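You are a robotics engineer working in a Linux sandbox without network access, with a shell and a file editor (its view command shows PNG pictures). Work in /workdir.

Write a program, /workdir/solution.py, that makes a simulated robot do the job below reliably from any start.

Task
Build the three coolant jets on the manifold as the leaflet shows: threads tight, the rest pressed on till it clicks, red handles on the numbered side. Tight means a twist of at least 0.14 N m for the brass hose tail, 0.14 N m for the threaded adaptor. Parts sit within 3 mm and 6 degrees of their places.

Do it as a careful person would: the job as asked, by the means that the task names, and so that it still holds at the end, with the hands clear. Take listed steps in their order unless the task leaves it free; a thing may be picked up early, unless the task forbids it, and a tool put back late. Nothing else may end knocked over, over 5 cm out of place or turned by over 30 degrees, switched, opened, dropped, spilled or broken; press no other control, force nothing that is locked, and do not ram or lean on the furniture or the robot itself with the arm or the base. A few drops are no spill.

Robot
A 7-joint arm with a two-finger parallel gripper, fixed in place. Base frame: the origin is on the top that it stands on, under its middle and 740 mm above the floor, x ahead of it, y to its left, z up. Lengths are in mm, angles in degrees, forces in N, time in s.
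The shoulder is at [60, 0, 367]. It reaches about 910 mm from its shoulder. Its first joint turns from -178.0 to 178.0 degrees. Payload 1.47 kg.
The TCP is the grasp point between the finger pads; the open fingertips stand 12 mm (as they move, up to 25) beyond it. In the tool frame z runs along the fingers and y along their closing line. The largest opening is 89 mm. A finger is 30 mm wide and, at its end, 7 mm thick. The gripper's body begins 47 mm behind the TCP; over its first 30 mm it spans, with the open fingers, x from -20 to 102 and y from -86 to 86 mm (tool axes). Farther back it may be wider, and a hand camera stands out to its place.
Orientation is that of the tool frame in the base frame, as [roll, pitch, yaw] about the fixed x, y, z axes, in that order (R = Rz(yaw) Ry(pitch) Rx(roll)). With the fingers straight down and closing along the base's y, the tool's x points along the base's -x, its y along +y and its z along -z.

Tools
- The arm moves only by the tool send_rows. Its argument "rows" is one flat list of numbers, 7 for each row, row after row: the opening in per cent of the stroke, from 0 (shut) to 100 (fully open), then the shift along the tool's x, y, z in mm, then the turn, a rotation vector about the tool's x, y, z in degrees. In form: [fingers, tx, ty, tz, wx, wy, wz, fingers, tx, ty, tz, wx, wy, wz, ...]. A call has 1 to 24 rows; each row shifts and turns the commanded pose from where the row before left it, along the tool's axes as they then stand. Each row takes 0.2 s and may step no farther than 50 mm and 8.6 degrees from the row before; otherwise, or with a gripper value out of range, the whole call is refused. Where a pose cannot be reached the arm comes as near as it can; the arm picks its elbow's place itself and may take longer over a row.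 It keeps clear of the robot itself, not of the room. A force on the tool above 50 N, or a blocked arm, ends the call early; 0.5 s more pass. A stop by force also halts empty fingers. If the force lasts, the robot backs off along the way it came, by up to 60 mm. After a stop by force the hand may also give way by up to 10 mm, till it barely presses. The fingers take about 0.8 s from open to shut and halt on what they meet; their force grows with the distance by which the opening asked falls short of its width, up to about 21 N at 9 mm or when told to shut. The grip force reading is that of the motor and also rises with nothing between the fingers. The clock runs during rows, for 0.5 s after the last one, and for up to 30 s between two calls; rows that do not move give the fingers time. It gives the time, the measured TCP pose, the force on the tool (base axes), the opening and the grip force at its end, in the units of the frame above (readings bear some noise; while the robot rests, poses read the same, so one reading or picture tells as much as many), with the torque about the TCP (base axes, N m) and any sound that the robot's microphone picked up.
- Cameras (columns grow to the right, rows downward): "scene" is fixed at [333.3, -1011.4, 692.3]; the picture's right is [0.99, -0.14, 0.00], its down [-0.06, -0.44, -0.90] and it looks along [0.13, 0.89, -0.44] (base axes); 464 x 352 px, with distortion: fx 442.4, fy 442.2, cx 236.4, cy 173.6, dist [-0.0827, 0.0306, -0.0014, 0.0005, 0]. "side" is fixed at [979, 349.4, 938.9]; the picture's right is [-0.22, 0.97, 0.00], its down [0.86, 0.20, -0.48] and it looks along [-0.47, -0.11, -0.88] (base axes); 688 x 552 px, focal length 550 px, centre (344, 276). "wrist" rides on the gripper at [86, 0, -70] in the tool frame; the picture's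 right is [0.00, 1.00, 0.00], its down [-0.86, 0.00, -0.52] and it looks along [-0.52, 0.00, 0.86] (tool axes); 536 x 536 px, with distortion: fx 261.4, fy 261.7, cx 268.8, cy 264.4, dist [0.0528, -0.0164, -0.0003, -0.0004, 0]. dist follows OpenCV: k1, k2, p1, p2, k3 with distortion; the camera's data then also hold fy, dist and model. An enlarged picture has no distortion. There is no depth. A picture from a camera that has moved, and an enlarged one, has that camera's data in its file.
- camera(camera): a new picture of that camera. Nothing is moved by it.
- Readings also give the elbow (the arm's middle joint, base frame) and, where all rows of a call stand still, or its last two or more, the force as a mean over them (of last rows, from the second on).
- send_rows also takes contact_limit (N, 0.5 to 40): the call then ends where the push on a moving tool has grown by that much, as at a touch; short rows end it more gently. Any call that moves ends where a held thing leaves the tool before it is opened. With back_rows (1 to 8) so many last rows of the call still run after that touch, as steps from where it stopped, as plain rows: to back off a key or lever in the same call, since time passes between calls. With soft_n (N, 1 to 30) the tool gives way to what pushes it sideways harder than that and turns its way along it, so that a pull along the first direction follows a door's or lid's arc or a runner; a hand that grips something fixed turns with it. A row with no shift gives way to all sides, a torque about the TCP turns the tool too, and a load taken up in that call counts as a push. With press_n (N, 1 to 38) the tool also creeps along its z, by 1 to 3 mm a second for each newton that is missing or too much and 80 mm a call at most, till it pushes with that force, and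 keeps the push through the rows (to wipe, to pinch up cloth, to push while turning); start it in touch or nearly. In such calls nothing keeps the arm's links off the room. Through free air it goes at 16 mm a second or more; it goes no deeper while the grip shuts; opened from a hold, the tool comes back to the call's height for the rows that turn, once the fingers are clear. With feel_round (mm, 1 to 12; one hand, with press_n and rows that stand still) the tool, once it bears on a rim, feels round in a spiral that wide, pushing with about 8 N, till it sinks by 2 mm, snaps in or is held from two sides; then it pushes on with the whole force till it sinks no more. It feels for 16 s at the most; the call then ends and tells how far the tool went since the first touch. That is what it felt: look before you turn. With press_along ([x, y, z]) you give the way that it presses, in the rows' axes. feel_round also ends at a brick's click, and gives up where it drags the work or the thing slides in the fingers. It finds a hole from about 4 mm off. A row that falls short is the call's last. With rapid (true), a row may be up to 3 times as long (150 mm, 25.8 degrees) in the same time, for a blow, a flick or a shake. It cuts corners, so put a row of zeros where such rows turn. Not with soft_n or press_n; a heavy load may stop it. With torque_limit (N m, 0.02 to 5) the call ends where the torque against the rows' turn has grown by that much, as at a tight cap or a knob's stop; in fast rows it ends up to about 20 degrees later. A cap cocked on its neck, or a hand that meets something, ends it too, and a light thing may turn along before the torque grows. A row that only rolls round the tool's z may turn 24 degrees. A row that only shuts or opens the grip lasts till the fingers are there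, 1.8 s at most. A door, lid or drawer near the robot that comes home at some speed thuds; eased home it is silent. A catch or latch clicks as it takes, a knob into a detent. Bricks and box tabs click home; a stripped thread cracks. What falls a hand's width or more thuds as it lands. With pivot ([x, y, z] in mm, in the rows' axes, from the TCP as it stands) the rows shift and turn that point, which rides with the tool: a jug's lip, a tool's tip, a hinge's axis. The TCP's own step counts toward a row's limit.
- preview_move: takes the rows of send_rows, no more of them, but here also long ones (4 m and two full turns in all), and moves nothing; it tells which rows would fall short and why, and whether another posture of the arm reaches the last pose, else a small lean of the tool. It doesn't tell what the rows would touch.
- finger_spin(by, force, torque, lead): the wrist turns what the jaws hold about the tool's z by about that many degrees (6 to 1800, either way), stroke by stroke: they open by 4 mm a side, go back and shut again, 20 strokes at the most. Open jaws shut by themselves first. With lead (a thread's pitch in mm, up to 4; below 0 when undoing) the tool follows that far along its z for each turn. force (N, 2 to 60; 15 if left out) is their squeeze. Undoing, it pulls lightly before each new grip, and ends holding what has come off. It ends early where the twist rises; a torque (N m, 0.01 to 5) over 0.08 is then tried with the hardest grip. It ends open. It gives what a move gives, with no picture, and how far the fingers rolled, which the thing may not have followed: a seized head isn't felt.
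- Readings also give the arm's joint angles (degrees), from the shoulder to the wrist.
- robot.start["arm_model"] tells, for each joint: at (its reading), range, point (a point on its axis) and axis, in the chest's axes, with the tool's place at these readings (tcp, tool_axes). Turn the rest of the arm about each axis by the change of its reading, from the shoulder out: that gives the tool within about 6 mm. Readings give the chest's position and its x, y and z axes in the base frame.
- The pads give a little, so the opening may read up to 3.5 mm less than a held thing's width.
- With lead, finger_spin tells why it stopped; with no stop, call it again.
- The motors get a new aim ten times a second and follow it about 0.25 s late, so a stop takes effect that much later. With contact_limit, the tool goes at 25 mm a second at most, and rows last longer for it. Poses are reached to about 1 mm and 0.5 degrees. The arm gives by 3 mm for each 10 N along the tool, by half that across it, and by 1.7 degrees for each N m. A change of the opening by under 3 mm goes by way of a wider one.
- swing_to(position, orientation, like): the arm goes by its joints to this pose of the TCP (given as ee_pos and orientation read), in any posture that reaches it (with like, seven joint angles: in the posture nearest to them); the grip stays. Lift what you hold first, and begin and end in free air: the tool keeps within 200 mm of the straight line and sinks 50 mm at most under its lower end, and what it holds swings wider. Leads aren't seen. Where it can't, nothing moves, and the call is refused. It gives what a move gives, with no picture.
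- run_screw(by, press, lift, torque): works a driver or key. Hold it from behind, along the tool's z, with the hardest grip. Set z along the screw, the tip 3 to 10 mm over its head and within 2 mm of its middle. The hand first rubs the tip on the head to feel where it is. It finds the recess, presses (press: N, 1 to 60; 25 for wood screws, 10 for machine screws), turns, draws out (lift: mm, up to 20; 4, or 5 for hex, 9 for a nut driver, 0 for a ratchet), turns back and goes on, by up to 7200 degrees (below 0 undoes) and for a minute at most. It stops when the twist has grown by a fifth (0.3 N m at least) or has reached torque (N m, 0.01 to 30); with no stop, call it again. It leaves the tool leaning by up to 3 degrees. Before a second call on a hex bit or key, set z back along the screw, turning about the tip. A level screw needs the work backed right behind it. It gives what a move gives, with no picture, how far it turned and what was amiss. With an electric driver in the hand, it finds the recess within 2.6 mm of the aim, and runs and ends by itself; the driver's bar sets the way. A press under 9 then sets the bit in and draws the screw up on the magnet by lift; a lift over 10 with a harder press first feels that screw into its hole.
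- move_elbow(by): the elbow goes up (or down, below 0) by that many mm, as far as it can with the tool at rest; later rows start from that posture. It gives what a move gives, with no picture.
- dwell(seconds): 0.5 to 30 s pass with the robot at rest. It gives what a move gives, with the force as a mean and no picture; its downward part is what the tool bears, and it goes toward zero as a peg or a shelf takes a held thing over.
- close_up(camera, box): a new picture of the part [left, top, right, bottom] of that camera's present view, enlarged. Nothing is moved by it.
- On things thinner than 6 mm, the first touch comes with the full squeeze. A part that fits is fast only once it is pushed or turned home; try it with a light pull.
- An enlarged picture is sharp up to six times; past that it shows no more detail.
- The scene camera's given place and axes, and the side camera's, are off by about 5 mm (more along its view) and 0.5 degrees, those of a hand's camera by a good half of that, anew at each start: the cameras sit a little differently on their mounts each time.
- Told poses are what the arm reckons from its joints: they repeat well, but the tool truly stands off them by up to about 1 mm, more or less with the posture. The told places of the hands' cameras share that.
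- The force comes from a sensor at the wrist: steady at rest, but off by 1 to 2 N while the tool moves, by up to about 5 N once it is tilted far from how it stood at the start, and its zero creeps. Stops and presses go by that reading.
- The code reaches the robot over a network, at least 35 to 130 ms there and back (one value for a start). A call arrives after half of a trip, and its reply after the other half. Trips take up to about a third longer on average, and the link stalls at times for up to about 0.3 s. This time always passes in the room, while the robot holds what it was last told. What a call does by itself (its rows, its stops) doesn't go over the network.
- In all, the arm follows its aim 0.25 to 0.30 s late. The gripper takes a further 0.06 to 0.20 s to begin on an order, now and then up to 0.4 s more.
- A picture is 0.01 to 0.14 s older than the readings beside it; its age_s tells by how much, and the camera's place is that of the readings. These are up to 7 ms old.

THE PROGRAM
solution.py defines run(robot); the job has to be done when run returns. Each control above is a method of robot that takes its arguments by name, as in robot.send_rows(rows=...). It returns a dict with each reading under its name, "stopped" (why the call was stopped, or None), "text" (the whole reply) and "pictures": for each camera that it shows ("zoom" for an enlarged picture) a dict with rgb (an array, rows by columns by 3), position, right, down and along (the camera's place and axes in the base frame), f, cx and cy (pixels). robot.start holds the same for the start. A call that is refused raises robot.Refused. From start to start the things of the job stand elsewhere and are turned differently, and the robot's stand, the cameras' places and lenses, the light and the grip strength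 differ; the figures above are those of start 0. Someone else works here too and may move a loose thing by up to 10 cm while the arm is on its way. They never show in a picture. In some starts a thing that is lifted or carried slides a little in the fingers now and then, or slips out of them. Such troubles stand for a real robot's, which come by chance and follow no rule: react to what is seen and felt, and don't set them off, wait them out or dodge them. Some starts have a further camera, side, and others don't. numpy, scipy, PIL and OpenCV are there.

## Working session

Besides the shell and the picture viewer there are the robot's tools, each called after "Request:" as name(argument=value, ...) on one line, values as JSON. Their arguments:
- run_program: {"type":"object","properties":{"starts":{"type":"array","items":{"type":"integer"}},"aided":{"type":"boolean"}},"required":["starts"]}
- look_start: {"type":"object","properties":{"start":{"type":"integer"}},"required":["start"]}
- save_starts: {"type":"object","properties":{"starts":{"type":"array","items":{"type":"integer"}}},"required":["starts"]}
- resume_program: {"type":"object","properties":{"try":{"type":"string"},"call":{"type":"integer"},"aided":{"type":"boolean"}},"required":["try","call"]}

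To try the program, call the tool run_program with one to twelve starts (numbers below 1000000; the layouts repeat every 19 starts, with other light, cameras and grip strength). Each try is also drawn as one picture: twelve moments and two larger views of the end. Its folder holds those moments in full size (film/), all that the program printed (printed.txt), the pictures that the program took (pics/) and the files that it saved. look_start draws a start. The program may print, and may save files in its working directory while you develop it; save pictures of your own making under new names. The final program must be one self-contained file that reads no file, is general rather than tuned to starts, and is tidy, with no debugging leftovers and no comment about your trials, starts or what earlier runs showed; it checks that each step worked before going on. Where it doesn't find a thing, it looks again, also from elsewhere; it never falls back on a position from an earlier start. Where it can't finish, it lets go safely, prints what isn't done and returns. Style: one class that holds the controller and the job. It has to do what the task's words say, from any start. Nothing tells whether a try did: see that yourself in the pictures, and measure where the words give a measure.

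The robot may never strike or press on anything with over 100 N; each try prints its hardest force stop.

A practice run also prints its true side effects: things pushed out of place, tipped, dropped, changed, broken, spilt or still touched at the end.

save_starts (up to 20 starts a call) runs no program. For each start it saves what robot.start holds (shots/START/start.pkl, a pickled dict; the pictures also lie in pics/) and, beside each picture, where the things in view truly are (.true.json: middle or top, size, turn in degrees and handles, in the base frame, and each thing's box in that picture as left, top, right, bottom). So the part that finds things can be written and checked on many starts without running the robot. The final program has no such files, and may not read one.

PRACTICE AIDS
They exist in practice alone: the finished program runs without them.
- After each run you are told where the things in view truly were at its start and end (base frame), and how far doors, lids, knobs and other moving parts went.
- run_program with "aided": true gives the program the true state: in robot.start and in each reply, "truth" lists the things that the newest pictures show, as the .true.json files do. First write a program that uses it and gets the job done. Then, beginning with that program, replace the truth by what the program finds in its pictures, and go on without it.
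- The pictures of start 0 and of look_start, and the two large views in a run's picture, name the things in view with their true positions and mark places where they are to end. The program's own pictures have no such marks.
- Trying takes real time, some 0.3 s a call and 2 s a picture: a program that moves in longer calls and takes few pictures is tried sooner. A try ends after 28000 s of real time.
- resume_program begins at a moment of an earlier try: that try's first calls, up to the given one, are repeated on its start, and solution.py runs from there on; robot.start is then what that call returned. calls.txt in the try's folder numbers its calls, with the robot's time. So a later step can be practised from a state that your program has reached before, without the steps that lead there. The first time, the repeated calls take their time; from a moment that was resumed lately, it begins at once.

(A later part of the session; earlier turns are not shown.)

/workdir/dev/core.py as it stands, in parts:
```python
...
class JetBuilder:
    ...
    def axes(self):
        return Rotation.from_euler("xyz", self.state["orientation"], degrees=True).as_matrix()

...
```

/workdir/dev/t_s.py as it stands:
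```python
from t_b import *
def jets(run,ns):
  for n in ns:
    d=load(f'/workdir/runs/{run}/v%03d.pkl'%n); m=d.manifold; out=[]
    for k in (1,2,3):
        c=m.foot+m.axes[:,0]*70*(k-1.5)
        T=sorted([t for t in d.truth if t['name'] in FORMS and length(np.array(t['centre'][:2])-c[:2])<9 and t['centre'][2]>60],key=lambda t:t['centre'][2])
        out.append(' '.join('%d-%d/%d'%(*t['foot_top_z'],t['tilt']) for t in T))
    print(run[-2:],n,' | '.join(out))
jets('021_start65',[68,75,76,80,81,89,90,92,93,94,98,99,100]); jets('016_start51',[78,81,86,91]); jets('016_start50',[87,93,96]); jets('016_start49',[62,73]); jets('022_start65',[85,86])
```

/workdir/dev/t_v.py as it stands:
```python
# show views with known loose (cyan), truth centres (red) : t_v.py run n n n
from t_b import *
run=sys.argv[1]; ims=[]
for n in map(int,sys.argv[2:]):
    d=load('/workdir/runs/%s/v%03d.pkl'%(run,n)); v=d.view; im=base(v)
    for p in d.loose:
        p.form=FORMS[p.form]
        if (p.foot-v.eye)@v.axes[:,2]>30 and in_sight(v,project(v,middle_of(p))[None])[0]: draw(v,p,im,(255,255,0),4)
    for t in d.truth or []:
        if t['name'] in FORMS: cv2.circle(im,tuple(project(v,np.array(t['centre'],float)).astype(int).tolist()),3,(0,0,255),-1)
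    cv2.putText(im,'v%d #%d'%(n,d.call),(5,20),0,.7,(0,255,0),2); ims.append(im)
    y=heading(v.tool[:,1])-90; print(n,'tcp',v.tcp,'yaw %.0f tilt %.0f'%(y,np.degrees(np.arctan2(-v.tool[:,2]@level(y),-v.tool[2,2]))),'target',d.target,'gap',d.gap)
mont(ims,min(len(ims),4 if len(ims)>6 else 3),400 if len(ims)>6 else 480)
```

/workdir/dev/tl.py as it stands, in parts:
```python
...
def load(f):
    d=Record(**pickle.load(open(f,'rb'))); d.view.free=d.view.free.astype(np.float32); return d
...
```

```bash
cd /workdir; for r in 97 99; do echo "--- $r"; tail -22 runs/029_start$r/log.txt | cut -c1-170; done; for r in 97 99 100; do grep -E "push|holds" runs/029_start$r/log.txt | sed 's/  holds/ H/; s/  push//' | tr '\n' ' ' | sed 's/ True/T/g' | cut -c1-1200; echo; done
```

```text
--- 97
 top v59 #502 (array([-0.4,  0.1,  0.3]), 'err [-0.1 -0.3  0.3] yaw 0/-82.0 tilt 0.5/0')
== short green hose piece 3 #502 t=854 real=853
 pick v60 #510 [775.4 -55.2   0. ] 0.91 err [ 0.4 -0.2  0. ] yaw 0/65.0 tilt 0.0/0 | pose [165.   0.] gt 0 direct gap 25.5 foot [-0.4 -0.1 27.1]
 held v61 0.91 moved [ 0.9  0.2 -0.6] J [-4, 22, -20, 113, 10, 47, 61] err [-0.4 -0.2  0.3] yaw -75/-11.0 tilt 0.7/0
   #522 send_r [549.8, -199.7, 158.0] [0.2, -0.2, 3.3] 25.5 ['heard: snap']
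  push True 9 peak [1.2 3. ] at [-0.3 -0.3  0.5]
   #525 send_r [549.7, -199.6, 160.1] [-0.1, -0.3, 0.2] 25.5 ['heard: pop']
  holds False 5
 top v62 #531 (array([-0.4,  0.1,  1.7]), 'err [-0.2 -0.4  0.7] yaw -0/-13.0 tilt 0.4/0')
  push False 24 peak [ 1.6 35.6] at [-0.4 -0.3 -0.3]
 top v63 #561 (array([0.5, 0. , 1. ]), 'err [ 0.7 -0.4  1. ] yaw -0/-13.0 tilt 0.4/0')
  push False 23 peak [ 1. 36.] at [ 0.9 -0.3 -0.4]
 top v64 #592 (array([ 0.1,  0. , -0.3]), 'err [ 0.3 -0.4 -0.3] yaw -0/-13.0 tilt 0.4/0')
  push False 22 peak [ 0.9 36.3] at [ 0.9  0.4 -0.5]
 top v65 #621 (array([-0. ,  0. ,  0.4]), 'err [ 0.2 -0.4  0.4] yaw 0/-13.0 tilt 0.4/0')
  push False 22 peak [ 1.4 36. ] at [ 1.  -0.3 -0.5]
 top v66 #649 (array([0.2, 0. , 0.2]), 'err [ 0.4 -0.4  0.2] yaw -0/-13.0 tilt 0.5/0')
  push False 22 peak [ 1.6 36.1] at [ 0.4  0.  -0.6]
 top v67 #677 (array([ 0.3,  0. , -0. ]), 'err [ 0.5 -0.4 -0. ] yaw -0/-13.0 tilt 0.5/0')
  push False 22 peak [ 1.5 36.2] at [ 0.6  0.8 -0.3]
>>> Not done: the short green hose piece at port 3, and all that follows.
real 1076.5482394695282 sim 1079.0
--- 99
 put #432 [355.2 -24.7   0. ]
    swing_to [ 25.  -8. -29. 134.  -4.  65.   3.] -> [-24. -21.  -0. 139.  -0.  53.   0.] [8.0, 23.0, 658.9] t 793.4
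 pick v55 #443 [354.3 -25.1   0. ] 0.8 err [ 0.3 -0.1  0.2] yaw 0/-8.0 tilt 0.0/0 | pose [180.   0.] gt 0 direct gap 25.5 foot [ 0.2 -0.1 44. ]
 held v56 0.82 moved [ 0.2 -0.1 -1.5] J [-21, 13, 3, 129, -1, 38, 72] err [-0.  -1.6  1.6] yaw -90/-98.0 tilt 0.3/0
   #456 send_r [499.9, -150.3, 133.8] [0.3, -0.5, 3.9] 25.5 ['heard: snap']
  push True 9 peak [1.  4.1] at [-0.  -1.   1.3]
   #459 send_r [500.0, -150.4, 136.1] [0.4, 0.4, 0.0] 25.5 ['heard: pop']
  holds False 4
 top v57 #464 (array([0. , 0. , 1.3]), 'err [ 0.2 -0.3 -0.5] yaw -0/-100.0 tilt 0.3/0')
  push False 22 peak [ 1.8 35.5] at [-0.5  1.4 -0.3]
 top v58 #492 (array([-0.1,  0. , -0.6]), 'err [ 0.1 -0.3 -0.3] yaw -0/-100.0 tilt 0.3/0')
  push False 21 peak [ 1.4 38.3] at [ 0.6  0.4 -0.3]
 top v59 #519 (array([ 0.2,  0. , -0.2]), 'err [ 0.4 -0.3  0.1] yaw -0/-100.0 tilt 0.3/0')
  push False 20 peak [ 1.5 35.6] at [ 0.1  0.2 -0.3]
 top v60 #545 (array([ 0.3,  0. , -0.5]), 'err [ 0.5 -0.3 -0.3] yaw -0/-100.0 tilt 0.3/0')
  push False 20 peak [ 1.1 36.8] at [ 0.9 -0.7 -0.2]
 top v61 #571 (array([ 0.4,  0. , -0.5]), 'err [ 0.6 -0.3 -0.3] yaw -0/-100.0 tilt 0.3/0')
  push False 20 peak [ 1.5 35.3] at [ 0.1  0.1 -0.3]
 top v62 #597 (array([0.2, 0. , 0.1]), 'err [ 0.4 -0.3  0.4] yaw -0/-100.0 tilt 0.3/0')
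  push False 21 peak [ 1.6 37.2] at [-0.3  0.4 -0.5]
>>> Not done: the long grey hose piece at port 3, and all that follows.
real 1012.5139565467834 sim 1001.0
T 9 peak [2.2 2.6] at [-0.1 -0.9  0.5]  HT 2 T 9 peak [1.5 3.8] at [-0.  -0.7  0.5]  HT 3 T 9 peak [2.6 2.1] at [ 0.1 -0.9  0.7]  HT 3 T 9 peak [0.9 3.4] at [-0.2 -0.6  0.7]  HT 3 T 9 peak [1.7 2.7] at [-0.1 -0.8  0.8]  HT 3 T 9 peak [1.4 3.2] at [-0.2 -0.6  0.7]  HT 3 T 8 peak [0.7 0.8] at [-0.1 -0.2  0.6]  HT 2 T 9 peak [1.2 4.7] at [ 0.  -0.4  0.8]  HT 2 T 9 peak [1.2 3. ] at [-0.3 -0.3  0.5]  H False 5  False 24 peak [ 1.6 35.6] at [-0.4 -0.3 -0.3]  False 23 peak [ 1. 36.] at [ 0.9 -0.3 -0.4]  False 22 peak [ 0.9 36.3] at [ 0.9  0.4 -0.5]  False 22 peak [ 1.4 36. ] at [ 1.  -0.3 -0.5]  False 22 peak [ 1.6 36.1] at [ 0.4  0.  -0.6]  False 22 peak [ 1.5 36.2] at [ 0.6  0.8 -0.3] 

T 9 peak [2.3 3.6] at [-0.1 -1.   1.3]  HT 2 T 8 peak [2.3 1.7] at [-0.3 -1.   1.5]  HT 3 T 8 peak [1.5 3.1] at [ 0.1 -1.1  1.5]  HT 2 T 8 peak [1.4 2.8] at [ 0.2 -1.   1.4]  HT 2 T 8 peak [1.6 3. ] at [-0.1 -0.9  1.4]  HT 2 T 9 peak [1.  4.1] at [-0.  -1.   1.3]  H False 4  False 22 peak [ 1.8 35.5] at [-0.5  1.4 -0.3]  False 21 peak [ 1.4 38.3] at [ 0.6  0.4 -0.3]  False 20 peak [ 1.5 35.6] at [ 0.1  0.2 -0.3]  False 20 peak [ 1.1 36.8] at [ 0.9 -0.7 -0.2]  False 20 peak [ 1.5 35.3] at [ 0.1  0.1 -0.3]  False 21 peak [ 1.6 37.2] at [-0.3  0.4 -0.5] 

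T 8 peak [1.1 0.5] at [ 0.1 -0.3  0.1]  HT 2 T 9 peak [1.2 3.6] at [-0.2 -0.3  0.2]  HT 3 T 9 peak [1.4 3.1] at [-0.2 -0.7  0.4]  HT 3 T 9 peak [1.  2.5] at [-0.2 -0.4  0.4]  HT 2 T 9 peak [1.3 5.3] at [-0.3 -0.2  0.3]  HT 2 T 9 peak [1.2 3. ] at [-0.4 -0.2  0.8]  HT 3 T 9 peak [1.5 3.6] at [ 0.1 -0.8  0.4]  HT 3 T 9 peak [1.8 3.1] at [0.  0.1 0.4]  HT 3 T 10 peak [0.4 3.7] at [0.4 0.1 0.6]  HT 3 T 15 peak [ 2.3 13.7] at [-0.7  0.8  0. ]  HT 3 T 15 peak [ 2.1 12. ] at [-0.5 -0.1 -0.1]  HT 3 T 16 peak [ 1.8 13.1] at [-0.4  0.7 -0.3]  HT 3 
```

```bash
cd /workdir; head -70 runs/029_start101/log.txt | cut -c1-200
```

```text
    swing_to [-101.  -55.   73.  130.   53.   79.  127.] -> [-16. -21.  -1. 139.  -0.  53.   0.] [6.1, 15.0, 659.1] t 5.6
man [ 444.5 -100.1    0. ] -0.04 [0.38, 0.37, -3.54, 0.39, -0.22, 0.09] strip 0.96 leaflet 0.74
search v7..17 loose 16 lacking []
== brass hose tail 0 #56 t=187 real=274
>>> Trying again, as the brass hose tail slipped out of the fingers.
search v20..19 loose 16 lacking []
>>> Trying again, as a brass hose tail is no longer where it was.
    swing_to [-32. -11.  31. 151.  21.  38.  89.] -> [-15. -21.   0. 139.   0.  53.  -0.] [4.9, 14.9, 659.2] t 239.5
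search v22..52 loose 15 lacking ['brass hose tail']
search v53..62 loose 16 lacking []
>>> Trying again, as a brass hose tail is no longer where it was.
    swing_to [-38. -12.  36. 151.  21.  38. -87.] -> [-15. -21.   0. 139.   0.  52.  -0.] [4.1, 15.1, 659.0] t 793.2
search v65..88 loose 16 lacking []
    swing_to [ 52. -11. -51. 139.  -9.  58.   8.] -> [-15. -21.   0. 138.   0.  53.   0.] [4.9, 14.0, 658.9] t 1112.5
>>> Trying again, as a brass hose tail is no longer where it was.
search v91..90 loose 16 lacking []
>>> Trying again, as a brass hose tail is no longer where it was.
search v93..115 loose 16 lacking []
    swing_to [ 76. -24. -73. 138. -25.  63.  21.] -> [-15. -21.   0. 139.  -0.  53.  -0.] [4.9, 15.0, 659.1] t 1442.2
>>> Trying again, as a brass hose tail is no longer where it was.
search v118..117 loose 16 lacking []
>>> Trying again, as a brass hose tail is no longer where it was.
search v120..143 loose 16 lacking []
    swing_to [ 65. -15. -63. 138. -15.  60.  12.] -> [-14. -22.   0. 139.  -0.  52.   0.] [2.9, 14.9, 659.1] t 1776.2
>>> Trying again, as a brass hose tail is no longer where it was.
search v146..146 loose 16 lacking []
>>> Trying again, as a brass hose tail is no longer where it was.
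search v149..148 loose 16 lacking []
>>> Trying again, as a brass hose tail is no longer where it was.
>>> Not done: the brass hose tail at port IN, and all that follows.
real 2249.82977437973 sim 1845.0
```

```bash
cd /workdir/dev; sed -i '$d' t_s.py; python3 -c "
from t_s import *
jets('029_start97',[61,62,63]); jets('029_start99',[56,57,58])
d=load('/workdir/runs/029_start101/v020.pkl'); print([t for t in d.truth if 'tail' in t['name']])
for n in (19,20,21,62,63,64,88,89,90):
    d=load('/workdir/runs/029_start101/v%03d.pkl'%n); print(n,[(p.foot,p.axes[:,2],round(p.score,2)) for p in d.loose if 'tail' in p.form])
"; python3 t_v.py 029_start101 18 19 20 21 62 63 64 89
```

```text
97 61 51-102/0 90-143/0 131-163/0 | 51-102/0 90-143/0 131-163/0 | 51-102/0 90-143/0 169-201/0
97 62 51-102/0 90-143/0 131-163/0 | 51-102/0 90-143/0 131-163/0 | 52-103/0 91-144/0 132-164/0
97 63 51-102/0 90-143/0 131-163/0 | 51-102/0 90-143/0 131-163/0 | 51-101/0 90-142/0 131-163/0
99 56 51-102/0 90-143/0 | 51-102/0 90-143/0 | 51-102/0 128-180/0
99 57 51-102/0 90-143/0 | 51-102/0 90-143/0 | 52-103/0 91-144/0
99 58 51-102/0 90-143/0 | 51-102/0 90-143/0 | 51-101/0 90-142/0
[{'name': 'brass hose tail', 'centre': [392.0, 15.0, 15.0], 'size': [25.0, 29.0, 46.0], 'yaw': -12.0, 'tilt': 74, 'foot_top_z': [-9.0, 40.0]}]
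19 []
20 [(array([383.37,  -7.93,  12.46]), array([0.28, 0.95, 0.14]), 0.56)]
21 []
62 [(array([382.62,  -8.08,  11.82]), array([0.38, 0.92, 0.12]), 0.52)]
63 [(array([382.62,  -8.08,  11.82]), array([0.38, 0.92, 0.12]), 0.52)]
64 []
88 []
89 [(array([384.95, -10.08,  12.97]), array([ 0.23,  0.97, -0.  ]), 0.59)]
90 []
18 tcp [379.8 -21.3  99.1] yaw -209 tilt 0 target [380.01 -20.78  23.3 ] gap 46.0
19 tcp [329.7 -64.6 257.9] yaw -139 tilt 13 target [380.3 -20.6  15. ] gap 44.9
20 tcp [388.9   9.5  91.3] yaw 73 tilt -8 target [389.99  14.18  15.67] gap 44.5
21 tcp [335.1 -54.1 257.3] yaw -136 tilt 13 target [383.37  -7.93  15.  ] gap 44.9
62 tcp [ 184.3 -209.9  198.1] yaw -118 tilt 30 target [244.54 -99.95  15.  ] gap 44.5
63 tcp [383.8  -6.3  91.2] yaw -113 tilt 7 target [391.53  13.26  14.65] gap 44.9
64 tcp [334.1 -53.5 257.9] yaw -137 tilt 13 target [382.62  -8.08  15.  ] gap 44.9
89 tcp [389.   10.9  86.7] yaw 77 tilt 0 target [390.23  12.61  12.9 ] gap 44.9
```

View /workdir/m1.png

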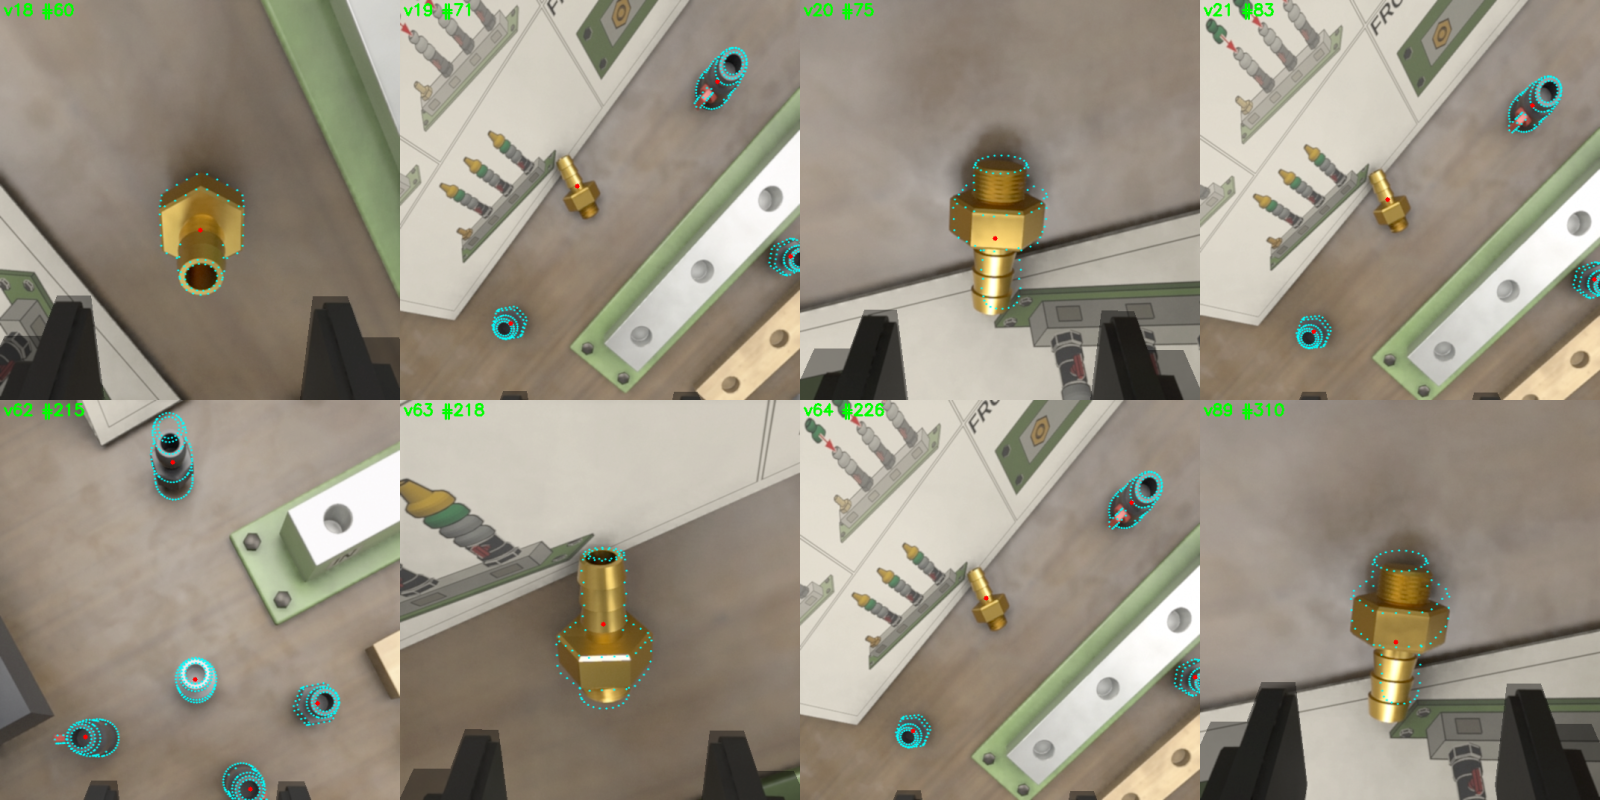

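```bash
cd /workdir; wc -l dev/src/*.py; cat dev/build.sh; cat dev/sol_dev.py
```

```text
   90 dev/src/10_head.py
  122 dev/src/20_shapes.py
  184 dev/src/30_vision.py
  151 dev/src/35_parts.py
  209 dev/src/40_arm.py
  306 dev/src/50_control.py
  116 dev/src/60_survey.py
  123 dev/src/65_map.py
  476 dev/src/70_job.py
    3 dev/src/99_run.py
 1780 total
cd /workdir; cat dev/src/*.py > dev/core.py; python3 -m py_compile dev/core.py
import sys
sys.path.insert(0,'/workdir/dev')
from wrap import *
def run(robot):
    s=Dev(robot); t=time.time()
    s.run()
    log('real',time.time()-t,'sim',s.state['time'])
```

```bash
cd /workdir; cat dev/src/70_job.py
```

```text
    # Picking up and putting down

    @staticmethod
    def in_world(held, view):
        return Record(form=held.form, foot=view.tcp + view.tool @ held.foot, axes=view.tool @ held.axes)

    def grasps(self, part):
        """Ways to take a part that keep the hand clear of all else, the best first."""
        solids, screens = self.obstacles(without=[part]), self.screens
        handle = solids_of(part)[1:] if part.form is VALVE and standing(part) else []
        out_of_reach = set()
        for grip in self.grips[part.form.name]:
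            if standing(part) and abs(grip.tilt) > 54:
                continue
            gap = grip.width + 17 + 4 * threaded(part.form) + 10 * (part.form is VALVE and not standing(part))
            shut, spread = self.hand_points(grip.width), self.hand_points(gap)
            poses = np.array([pose for pose in grip_poses(part, grip) if lowest(shut, pose) > 1.3
                              and tuple(pose[3:].round()) not in out_of_reach]).reshape(-1, 5)
            if not len(poses):
                continue
            poses = poses[(distances(carried(spread, poses), solids).min(1) > 2.5)
                          & (distances(carried(shut, poses), handle).min(1, initial=9) > 2)]
            options = []
            for pose in poses:
                axes = tool_axes(pose)
                load = Record(form=part.form, foot=(part.foot - pose[:3]) @ axes, axes=axes.T @ part.axes)
                if not grip.lays and lowest(shut, placing_pose(load, np.zeros(3), 0)) < 1.3:
                    continue
                points = self.hand_points(gap, load)
                for slanted in (False, True)[:1 + (abs(pose[4]) > 5)]:
                    hover = hover_over(pose, points, slanted)
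                    room = distances(carried(spread, np.linspace(hover, pose, 7)), solids).min()
                    if room > 2.5 and distances(carried(points_of(load), np.linspace(hover, pose, 4)[:3]), solids).min() > 2:
                        cost = (abs(wrap(self.bearing(pose) + 180 - pose[3])) / 60 - min(room, 9) / 2
                                + abs(wrap(pose[3] - self.pose[3])) / 90
                                + 5 * blocked(self.eye_at(hover), middle_of(part)[None], screens)[0]
                                + 12 * len(handle) * abs(load.axes[1, 1]))
                        options.append(Record(grip=grip, gap=gap, pose=pose, hover=hover, cost=cost))
                        break
            for option in sorted(options, key=lambda option: option.cost):
                if self.plain_joints(option.pose) is None or self.plain_joints(option.hover) is None:
                    out_of_reach.add(tuple(option.pose[3:].round()))
                else:
                    yield option

    def approach(self, part):
        """Brings the open hand over a part, and gives the grasp that is to follow."""
        for grasp in islice(self.grasps(part), 40):
            if abs(self.state["finger_gap"] - grasp.gap) > 3:
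                self.set_gap(grasp.gap)
            if self.go(grasp.hover, grasp.pose):
                return grasp
        raise Setback(f"no way was found to take a {part.form.name}")

    def pick(self, part):
        """Takes a loose part, after a last look at it from close by."""
        self.untwist()
        grasp = self.approach(part)
        for _ in range(3):
            view = self.snap(middle_of(part), 60)
            self.notice(view)
            alike = [other for other in self.loose if other.form is part.form]
            found = min(alike, key=lambda other: length(other.foot - part.foot), default=None)
            if found is None or length(found.foot - part.foot) > 40:
                raise Setback(f"a {part.form.name} is no longer where it was", part.foot)
            part, grasp = found, self.approach(found)
            if length(self.tcp - view.tcp) < 25 and (self.axes.T @ view.tool).trace() > 2.7:
                break
        self.reach(grasp.pose, step=10, contact_limit=6)
        self.set_gap(0)
        if not self.holding or self.state["finger_gap"] > grasp.grip.width + 11:
            raise Setback(f"the fingers did not close on the {part.form.name}", part.foot)
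        self.loose = [other for other in self.loose if other is not part]
        self.held = Record(form=part.form, foot=(part.foot - self.tcp) @ self.axes, axes=self.axes.T @ part.axes,
                           width=self.state["finger_gap"], tilt=grasp.pose[4], direct=grasp.grip.direct and standing(part))
        self.held.foot[1] -= middle_of(self.held)[1]
        self.reach(grasp.hover, step=20)

    def check_held(self, view):
        """Measures how the held part sits in the fingers; of fits that are nearly as good, the least moved one counts."""
        held, tool = self.held, view.tool
        told = self.in_world(held, view)
        middle, ray = middle_of(told), unit(middle_of(told) - view.eye)
        scale = scale_at(view, middle)
        turns = [tool[:, 1]] + [told.axes[:, 2]] * (held.form is VALVE)
        guesses = []
        for tilt in (0, 10, -10, 20, -20, 35, -35, 50, -50, 70, -70, 90, -90):
            for depth in (0, 5, 10, -5):
                axes = rotvec(tool[:, 1] * tilt) @ told.axes
                foot = middle + ray * depth - axes[:, 2] * held.form.height / 2
                shift, score = match(view, contour(view, held.form, foot, axes), 0.5 * scale, 12 * scale)
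                guesses.append((score, foot + view.axes[:, :2] @ shift / scale, axes))
        fits = [refine(view, held.form, foot, axes, tool.T, turns)
                for _, foot, axes in sorted(guesses, key=lambda guess: -guess[0])[:4]]
        unslid = refine(view, held.form, told.foot, told.axes, np.eye(3)[:2], turns)
        unslid = refine(view, held.form, unslid.foot, unslid.axes, tool.T, turns, reaches=(0.7, 0.5, 0.5))
        best = max(fits + [unslid], key=lambda fit: fit.score + 0.04 * (fit is unslid)
                   - 0.015 * length(middle_of(fit) - middle) - 0.12 * length(fit.axes[:, 2] - told.axes[:, 2]))
        if held.form is VALVE:
            turn_handle(view, best)
            best = refine(view, VALVE, best.foot, best.axes, tool.T, [tool[:, 1], best.axes[:, 2]], reaches=(1.2, 0.7, 0.5))
        if best.score > 0.35:
            held.foot, held.axes = (best.foot - view.tcp) @ tool, tool.T @ best.axes
        return best.score

    def let_go(self):
        """Opens the fingers, and gives the part as they left it."""
        part = self.in_world(self.held, Record(tcp=self.tcp, tool=self.axes))
        gap, self.held = self.held.width + 16, None
        self.set_gap(gap)
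        return part

    def free_places(self):
        """Places on the bench, between the things that stood on it, where a part is easy to take; the best first."""
        cells = np.stack(np.meshgrid(np.arange(-400, 401, 15), np.arange(-160, 201, 15), 0), -1).reshape(-1, 3)
        cells = cells @ self.manifold.axes.T + self.manifold.foot
        cells = cells[(cells[:, :2] @ self.bench[:, :2].T + self.bench[:, 2]).max(1) < -10]
        cells = cells[(self.radius(cells) > 290) & (self.radius(cells) < 640)]
        room = distances(cells[:, None] + UP * np.array([[3], [30], [70]]), self.obstacles(), 70).min(1)
        room = np.minimum(room, np.min([length((cells - port.place)[:, :2]) for port in self.ports], 0) - 55)
        cost = length((cells - self.tcp)[:, :2]) / 15 - room
        return cells[room > 32][np.argsort(cost[room > 32])]

    def left_at(self, pose):
        """How the held part comes to rest on the bench when it is let go at a pose."""
        part = self.in_world(self.held, Record(tcp=pose[:3], tool=tool_axes(pose)))
        if part.axes[2, 2] > 0.7:
            part.foot, part.axes = part.foot * [1, 1, 0], turn(2, heading(part.axes[:, 0]))
        return part

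    def handy(self, part, strictly):
        """Whether a part can be taken; strictly: for mounting if it stands, for standing it up if it lies."""
        grasp = next(self.grasps(part), None)
        if grasp is None or abs(wrap(self.bearing(part.foot) + 180 - grasp.pose[3])) > 140:
            return False
        return not strictly or (grasp.grip.direct if standing(part) else not grasp.grip.lays)

    def carry_to_free_place(self):
        """Brings the held part over a place from which it can be taken in a better grip; gives the place and the yaw."""
        places = self.free_places()
        for strictly, tried in ((True, places[:150:3]), (False, places[1::3])):
            for place in tried:
                for yaw in self.bearing(place) + 180 + np.array([0, 30, -30, 60, -60, 90, -90, 130, -130]):
                    pose, hover, room = self.landing(place, yaw)
                    if (room > 8 and self.plain_joints(pose) is not None and self.handy(self.left_at(pose), strictly)
                            and self.go(hover, pose)):
                        return place, yaw
        raise Setback(f"no free place was found for a {self.held.form.name}")

    def put_down(self):
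        """Sets the held part down on the bench."""
        place, yaw = self.carry_to_free_place()
        view = self.snap(place + UP * 45, 75, fingers=False)
        self.check_held(view)
        self.notice(view)
        pose, hover, room = self.landing(place, yaw)
        if room < 4:
            raise Setback("the place chosen for a part is not free")
        self.reach(hover, raised(pose, 5), step=15)
        self.move(raised(pose, -0.5), step=1.0, contact_limit=3)
        self.loose.append(self.left_at(self.pose))
        self.let_go()
        self.reach(hover, step=15)

    def landing(self, foot, yaw, without=()):
        """The pose that sets the held part on a place, the pose over it, and the open hand's room between."""
        pose, shut = placing_pose(self.held, foot, yaw), self.hand_points(self.held.width, self.held)
        pose[2] += max(0.0, 1.2 - lowest(self.hand_points(self.held.width), pose))
        hover = hover_over(pose, shut)
        clouds = carried(self.hand_points(self.held.width + 16), np.linspace(hover, pose, 6))
        return pose, hover, distances(clouds, self.obstacles(without)).min()

    # Building

    @staticmethod
    def seat(port, below):
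        """Where the foot of a part ends up that goes on top of so many others."""
        if not below:
            return port.place - UP * THREAD_DEPTH
        under = port.parts[below - 1]
        return under.foot + under.axes[:, 2] * (under.form.height - SNAP_DEPTH)

    def in_the_way(self, port, form):
        """A loose part that the fingers could touch while they work at a port."""
        tips = self.seat(port, len(port.parts)) + UP * (form.grip + FINGERTIP)
        clouds = carried(self.hand_points(41), np.array([[*tips, yaw, 0] for yaw in range(0, 360, 20)]))
        return next((part for part in self.loose if distances(clouds, solids_of(part)).min() < 2.5), None)

    def fetch(self, port, form):
        """Ends with a part of this shape in a grip fit for mounting it; tells whether there was one."""
        for _ in range(8):
            if self.held and not (self.held.form is form and self.held.direct):
                self.put_down()
            if self.held:
                return True
            part = self.in_the_way(port, form)
            if part and part.form is not form:
                self.pick(part)
                continue
            if not any(other.form is form for other in self.loose):
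                self.search(port.place)
            alike = [other for other in self.loose if other.form is form]
            if not alike:
                return False
            self.pick(part or min(alike, key=lambda other: length((other.foot - port.place)[:2])))
        raise Setback(f"no {form.name} could be taken in a grip fit for mounting")

    def mounting_yaws(self):
        along = heading(self.manifold.axes[:, 0])
        if self.held.form is VALVE:
            return [along - heading(tool_axes(placing_pose(self.held, np.zeros(3), 0)) @ self.held.axes[:, 0])]
        if threaded(self.held.form):
            return self.spinning_yaw(self.manifold.foot) + np.array([0, -30, 30, -60, 60, -90, -120, -150])
        return along + np.array([90, -90, 60, 120, -60, -120, 0, 180])

    def spinning_yaw(self, place):
        """The yaw from which the wrist's strokes swing evenly about the middle of its range."""
        return self.bearing(place) + 180 + SPIN_STROKE / 2

    def carry_over(self, port, seat, height):
        """Brings the held part so high over its seat, if need be from a fresh posture; gives the hand's yaw."""
        for afresh in (False, True):
            if afresh:
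                self.take_posture(self.bearing(seat))
            for yaw in self.mounting_yaws():
                pose, _, room = self.landing(seat, yaw, port.parts)
                if room > 1 and self.go(raised(pose, height), pose):
                    return yaw
        self.held.direct = False
        raise Setback(f"the {self.held.form.name} can't be brought to its place in this grip")

    def mount_on(self, port):
        """Sets the held part into its port or presses it onto its jet, and lets go of it."""
        form, seat = self.held.form, self.seat(port, len(port.parts))
        depth = THREAD_DEPTH if threaded(form) else SNAP_DEPTH
        yaw = self.carry_over(port, seat, depth + 26)
        view = self.snap(seat + UP * (depth + 14 + form.height / 2), 50, fingers=False)
        self.check_held(view)
        under = port.parts[-1] if port.parts else Record(form=PORT, foot=port.place, axes=np.eye(3))
        fit = refine(view, under.form, under.foot, under.axes, np.eye(3)[:2], [])
        if fit.score > 0.45 and length(fit.foot - under.foot) < 4:
            seat = seat + fit.foot - under.foot
        pose = placing_pose(self.held, seat, self.mounting_yaws()[0] if form is VALVE else yaw)
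        if abs(pose[4]) > 15:
            self.held.direct = False
            raise Setback(f"the {form.name} has turned in the fingers")
        self.reach(raised(pose, depth + 3), step=12, within=0.8)
        if threaded(form):
            self.set_in(pose)
        fast = not threaded(form) and self.press_on(pose[:3])
        part = self.let_go()
        part.fast, part.turned = fast, 0.0
        port.parts.append(part)
        self.reach(raised(self.pose, form.height - form.grip + CLEARANCE), step=15)

    def set_in(self, seated):
        """Lowers a threaded part into its port till it rests on the thread."""
        resting = raised(seated, THREAD_DEPTH - THREAD_FREE)
        self.move(raised(resting, -1), step=1.5, contact_limit=4)
        if self.tcp[2] > resting[2] + 2.5:
            self.send(self.still(4), press_n=8, feel_round=4)
        if self.tcp[2] > resting[2] + 2.5:
            self.held.direct = False
            raise Setback(f"the {self.held.form.name} did not go into its port")

    def push(self, home, slack, hardest):
        """Pushes down toward a place till a part clicks; tells whether one did.

        A jet comes apart when it is bent, so the hand gives way to what it feels from the side.
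        """
        clicks = self.clicks
        for _ in range(40):
            felt = self.force - slack
            if self.clicks > clicks or felt[2] > hardest or self.tcp[2] < home[2] - 6:
                break
            sideways = 0.5 * felt + 0.4 * (home - self.tcp)
            down = (2.0 if felt[2] < 1.2 else 1.3) * np.clip(1.6 - 0.5 * length(felt[:2]), 0, 1)
            self.nudge(np.r_[sideways[:2], -down])
        self.ease()
        return self.clicks > clicks

    def holds(self, slack):
        """Tells whether what the fingers hold stands a light pull."""
        start = self.tcp[2]
        for _ in range(7):
            self.nudge(UP)
            fast = (slack - self.force)[2] > LIGHT_PULL
            if fast or self.tcp[2] > start + 3:
                break
        self.ease()
        return fast

    def press_on(self, home):
        """Presses the held part on; tells whether it clicked, and then stands a light pull."""
        slack = self.force
        return self.push(home, slack, 20) and self.holds(slack)

    def hover_above(self, part, turned):
        """Brings the open hand right over a part on the manifold, turned by about so much."""
        place = part.foot + UP * (part.form.height + CLEARANCE + FINGERTIP)
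        if turned or length(self.tcp - place) > 15:
            yaws = self.pose[3] + turned + np.array([0, -140, 40, -40, 100, -100, 180])
            if not any(self.go(np.r_[place, yaw, 0]) for yaw in yaws):
                raise Setback(f"no way was found to the {part.form.name} on the manifold")

    def check_top(self, part, seat):
        """Measures the pose of the part that went on last, if need be from a second side; tells whether it is there."""
        turns = [UP] if threaded(part.form) else np.eye(3)[:2 + bool(part.form.symmetry)]
        for turned in (0, 70):
            self.hover_above(part, turned)
            view = self.snap(middle_of(part), 40)
            fits = []
            for rise in (0, 4, 8, 11):
                fit = fit_standing(view, part.form, seat + UP * rise, 3)
                for _ in range(2):
                    fit = refine(view, part.form, fit.foot, fit.axes, np.eye(3), turns)
                fits.append(fit)
            fit = max(fits, key=lambda fit: fit.score)
            if judge(view, fit) > 0.45:
                joint = fit.foot + fit.axes[:, 2] * JOINT
                ray = joint - view.eye
                part.foot = fit.foot - ray * ((joint - seat)[:2] @ ray[:2]) / (ray[:2] @ ray[:2])
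                part.axes = fit.axes
                return True
        return False

    def close_in(self, part, gap, yaw):
        """Brings the open fingers down round a part on the manifold, at about this yaw; gives the height they came from."""
        grip, height = self.grips[part.form.name][0], self.tcp[2]
        poses = grip_poses(part, grip)
        poses = poses[np.argsort(abs(wrap(poses[:, 3] - yaw)))][:3]
        if abs(wrap(poses[0, 3] - self.pose[3])) > 45:
            self.untwist()
        self.set_gap(gap)
        for pose in poses:
            pose[4] = np.degrees(np.arcsin(part.axes[:, 2] @ level(pose[3])))
            pose[:3] = part.foot - tool_axes(pose) @ grip.foot
            pose[:3] += tool_axes(pose)[:, 1] * (tool_axes(pose)[:, 1] @ (middle_of(part) - pose[:3]))
            if self.go(np.r_[pose[:2], height, pose[3:]], pose):
                self.reach(pose, step=10, contact_limit=6)
                return height
        raise Setback(f"no way was found to the {part.form.name} on the manifold")

    def tighten(self, part):
        """Screws a part in, quickly at first; tells whether the twist at the wrist rose to what is tight."""
        height = self.close_in(part, 38, self.spinning_yaw(part.foot))
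        spread, slack = self.opening, self.state["ft_torque"][2]
        self.opening = 0.0

        def turning(by, step):
            return [[0, 0, 0, THREAD_LEAD * step / 360, 0, 0, step]] * round(by / step)

        back = [[spread, 0, 0, 0, 0, 0, 0]] + [[spread, 0, 0, 0, 0, 0, -24]] * round(SPIN_STROKE / 24)
        for _ in range(12):
            step = 24 if part.turned + SPIN_STROKE < THREAD_TURN - 90 else 4
            if self.send(self.still() + turning(SPIN_STROKE, step) + back, torque_limit=0.08):
                break
            part.turned += SPIN_STROKE
        for _ in range(16):
            tight = self.state["ft_torque"][2] - slack > TIGHT
            if tight or self.send(turning(2.5, 2.5)):
                break
        self.set_gap(38)
        self.commanded = self.tcp, self.axes
        self.reach(np.r_[self.tcp[:2], height, self.pose[3], 0], step=15)
        return tight

    def press_top(self, part, rise):
        """Presses a perched part home with the shut fingers; tells whether it clicked."""
        above = self.pose
        touch = np.r_[part.foot + UP * (part.form.height + FINGERTIP), above[3], 0]
        self.set_gap(0)
        self.reach(raised(touch, 3), within=0.8)
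        clicked = self.push(touch[:3] - UP * rise, self.force, 35)
        self.reach(raised(touch, 12))
        self.set_gap(42)
        self.reach(above)
        return clicked

    def twist(self, valve, askew):
        """Turns a valve on its ball by so much."""
        height = self.close_in(valve, 42, heading(valve.axes[:, 0]) + 90)
        self.set_gap(0)
        self.move(self.pose + [0, 0, 0, askew, 0], step=2)
        self.set_gap(42)
        self.reach(np.r_[self.tcp[:2], height, self.pose[3], 0], step=15)

    def secure(self, port):
        """Checks the part that went on last, and works on it till it is fast and rightly turned; tells whether it is."""
        part, seat = port.parts[-1], self.seat(port, len(port.parts) - 1)
        for attempt in range(6):
            if self.pops:
                part.fast, self.pops = False, 0
            if not self.check_top(part, seat):
                if not part.fast:
                    port.parts.pop()
                    raise Setback(f"the {part.form.name} did not stay in its place", port.place)
                part.foot = seat
            rise = part.foot[2] - seat[2]
            askew = wrap(heading(self.manifold.axes[:, 0]) - heading(part.axes[:, 0])) * (part.form is VALVE)
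            if threaded(part.form) and not (part.fast and rise < 2):
                part.fast = self.tighten(part)
            elif not part.fast:
                part.fast = self.press_top(part, rise)
            elif abs(askew) > (3.5 if attempt < 3 else 6):
                self.twist(part, askew)
            else:
                upright = lean_of(part) < 7
                part.foot, part.axes = seat, turn(2, heading(part.axes[:, 0]))
                return upright
        return False

    def recover(self, place):
        """After a setback: backs away upward, and looks for what may have moved or fallen."""
        if self.held and not self.holding:
            self.held = None
            self.call("dwell", seconds=2)
        if not self.held:
            self.set_gap(45)
        rise = TRAVEL_FLOOR - lowest(self.hand_points(self.state["finger_gap"], self.held), self.pose)
        self.move(raised(self.pose, max(rise, 30)), step=15, contact_limit=10)
        if self.held:
            self.take_posture(self.bearing(self.manifold.foot))
            return
        self.untwist()
        view = self.look(place * [1, 1, 0] + UP * (max(self.supports(place, 15)) + 15), 150, 330)
        if view:
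            self.notice(view)
        else:
            self.take_posture(self.bearing(self.manifold.foot))
        self.search(place)

    def add(self, port, form):
        """Adds one part to a port or its jet; tells whether it is fast there."""
        count, trouble = len(port.parts) + 1, None
        for _ in range(10):
            try:
                if trouble:
                    self.recover(trouble[1] if len(trouble) > 1 else self.tcp)
                if len(port.parts) < count:
                    if not self.fetch(port, form):
                        return False
                    self.mount_on(port)
                return self.secure(port)
            except Setback as setback:
                trouble = setback.args
                print(f"Trying again, as {trouble[0]}.")
        return False

    def withdraw(self):
        """Sets down whatever the fingers still hold, and takes the hand well clear of the work."""
        try:
            if self.held and self.holding:
                self.put_down()
            self.held = None
            self.set_gap(45)
            self.move(raised(self.pose, 30), step=15, contact_limit=10)
            self.go(raised(self.pose, 70))
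        except Setback as setback:
            print(f"The hand is not clear, as {setback.args[0]}.")

    def build(self):
        """Does the job step by step; gives what is left undone, if anything."""
        if not self.survey():
            return "everything, as the manifold was not found"
        for form, numbers in STEPS:
            for number in numbers:
                if not self.add(self.ports[number], form):
                    return f"the {form.name} at port {number or 'IN'}, and all that follows"
        return None

    def run(self):
        undone = self.build()
        self.withdraw()
        print(f"Not done: {undone}." if undone else "The three jets are built.")
```

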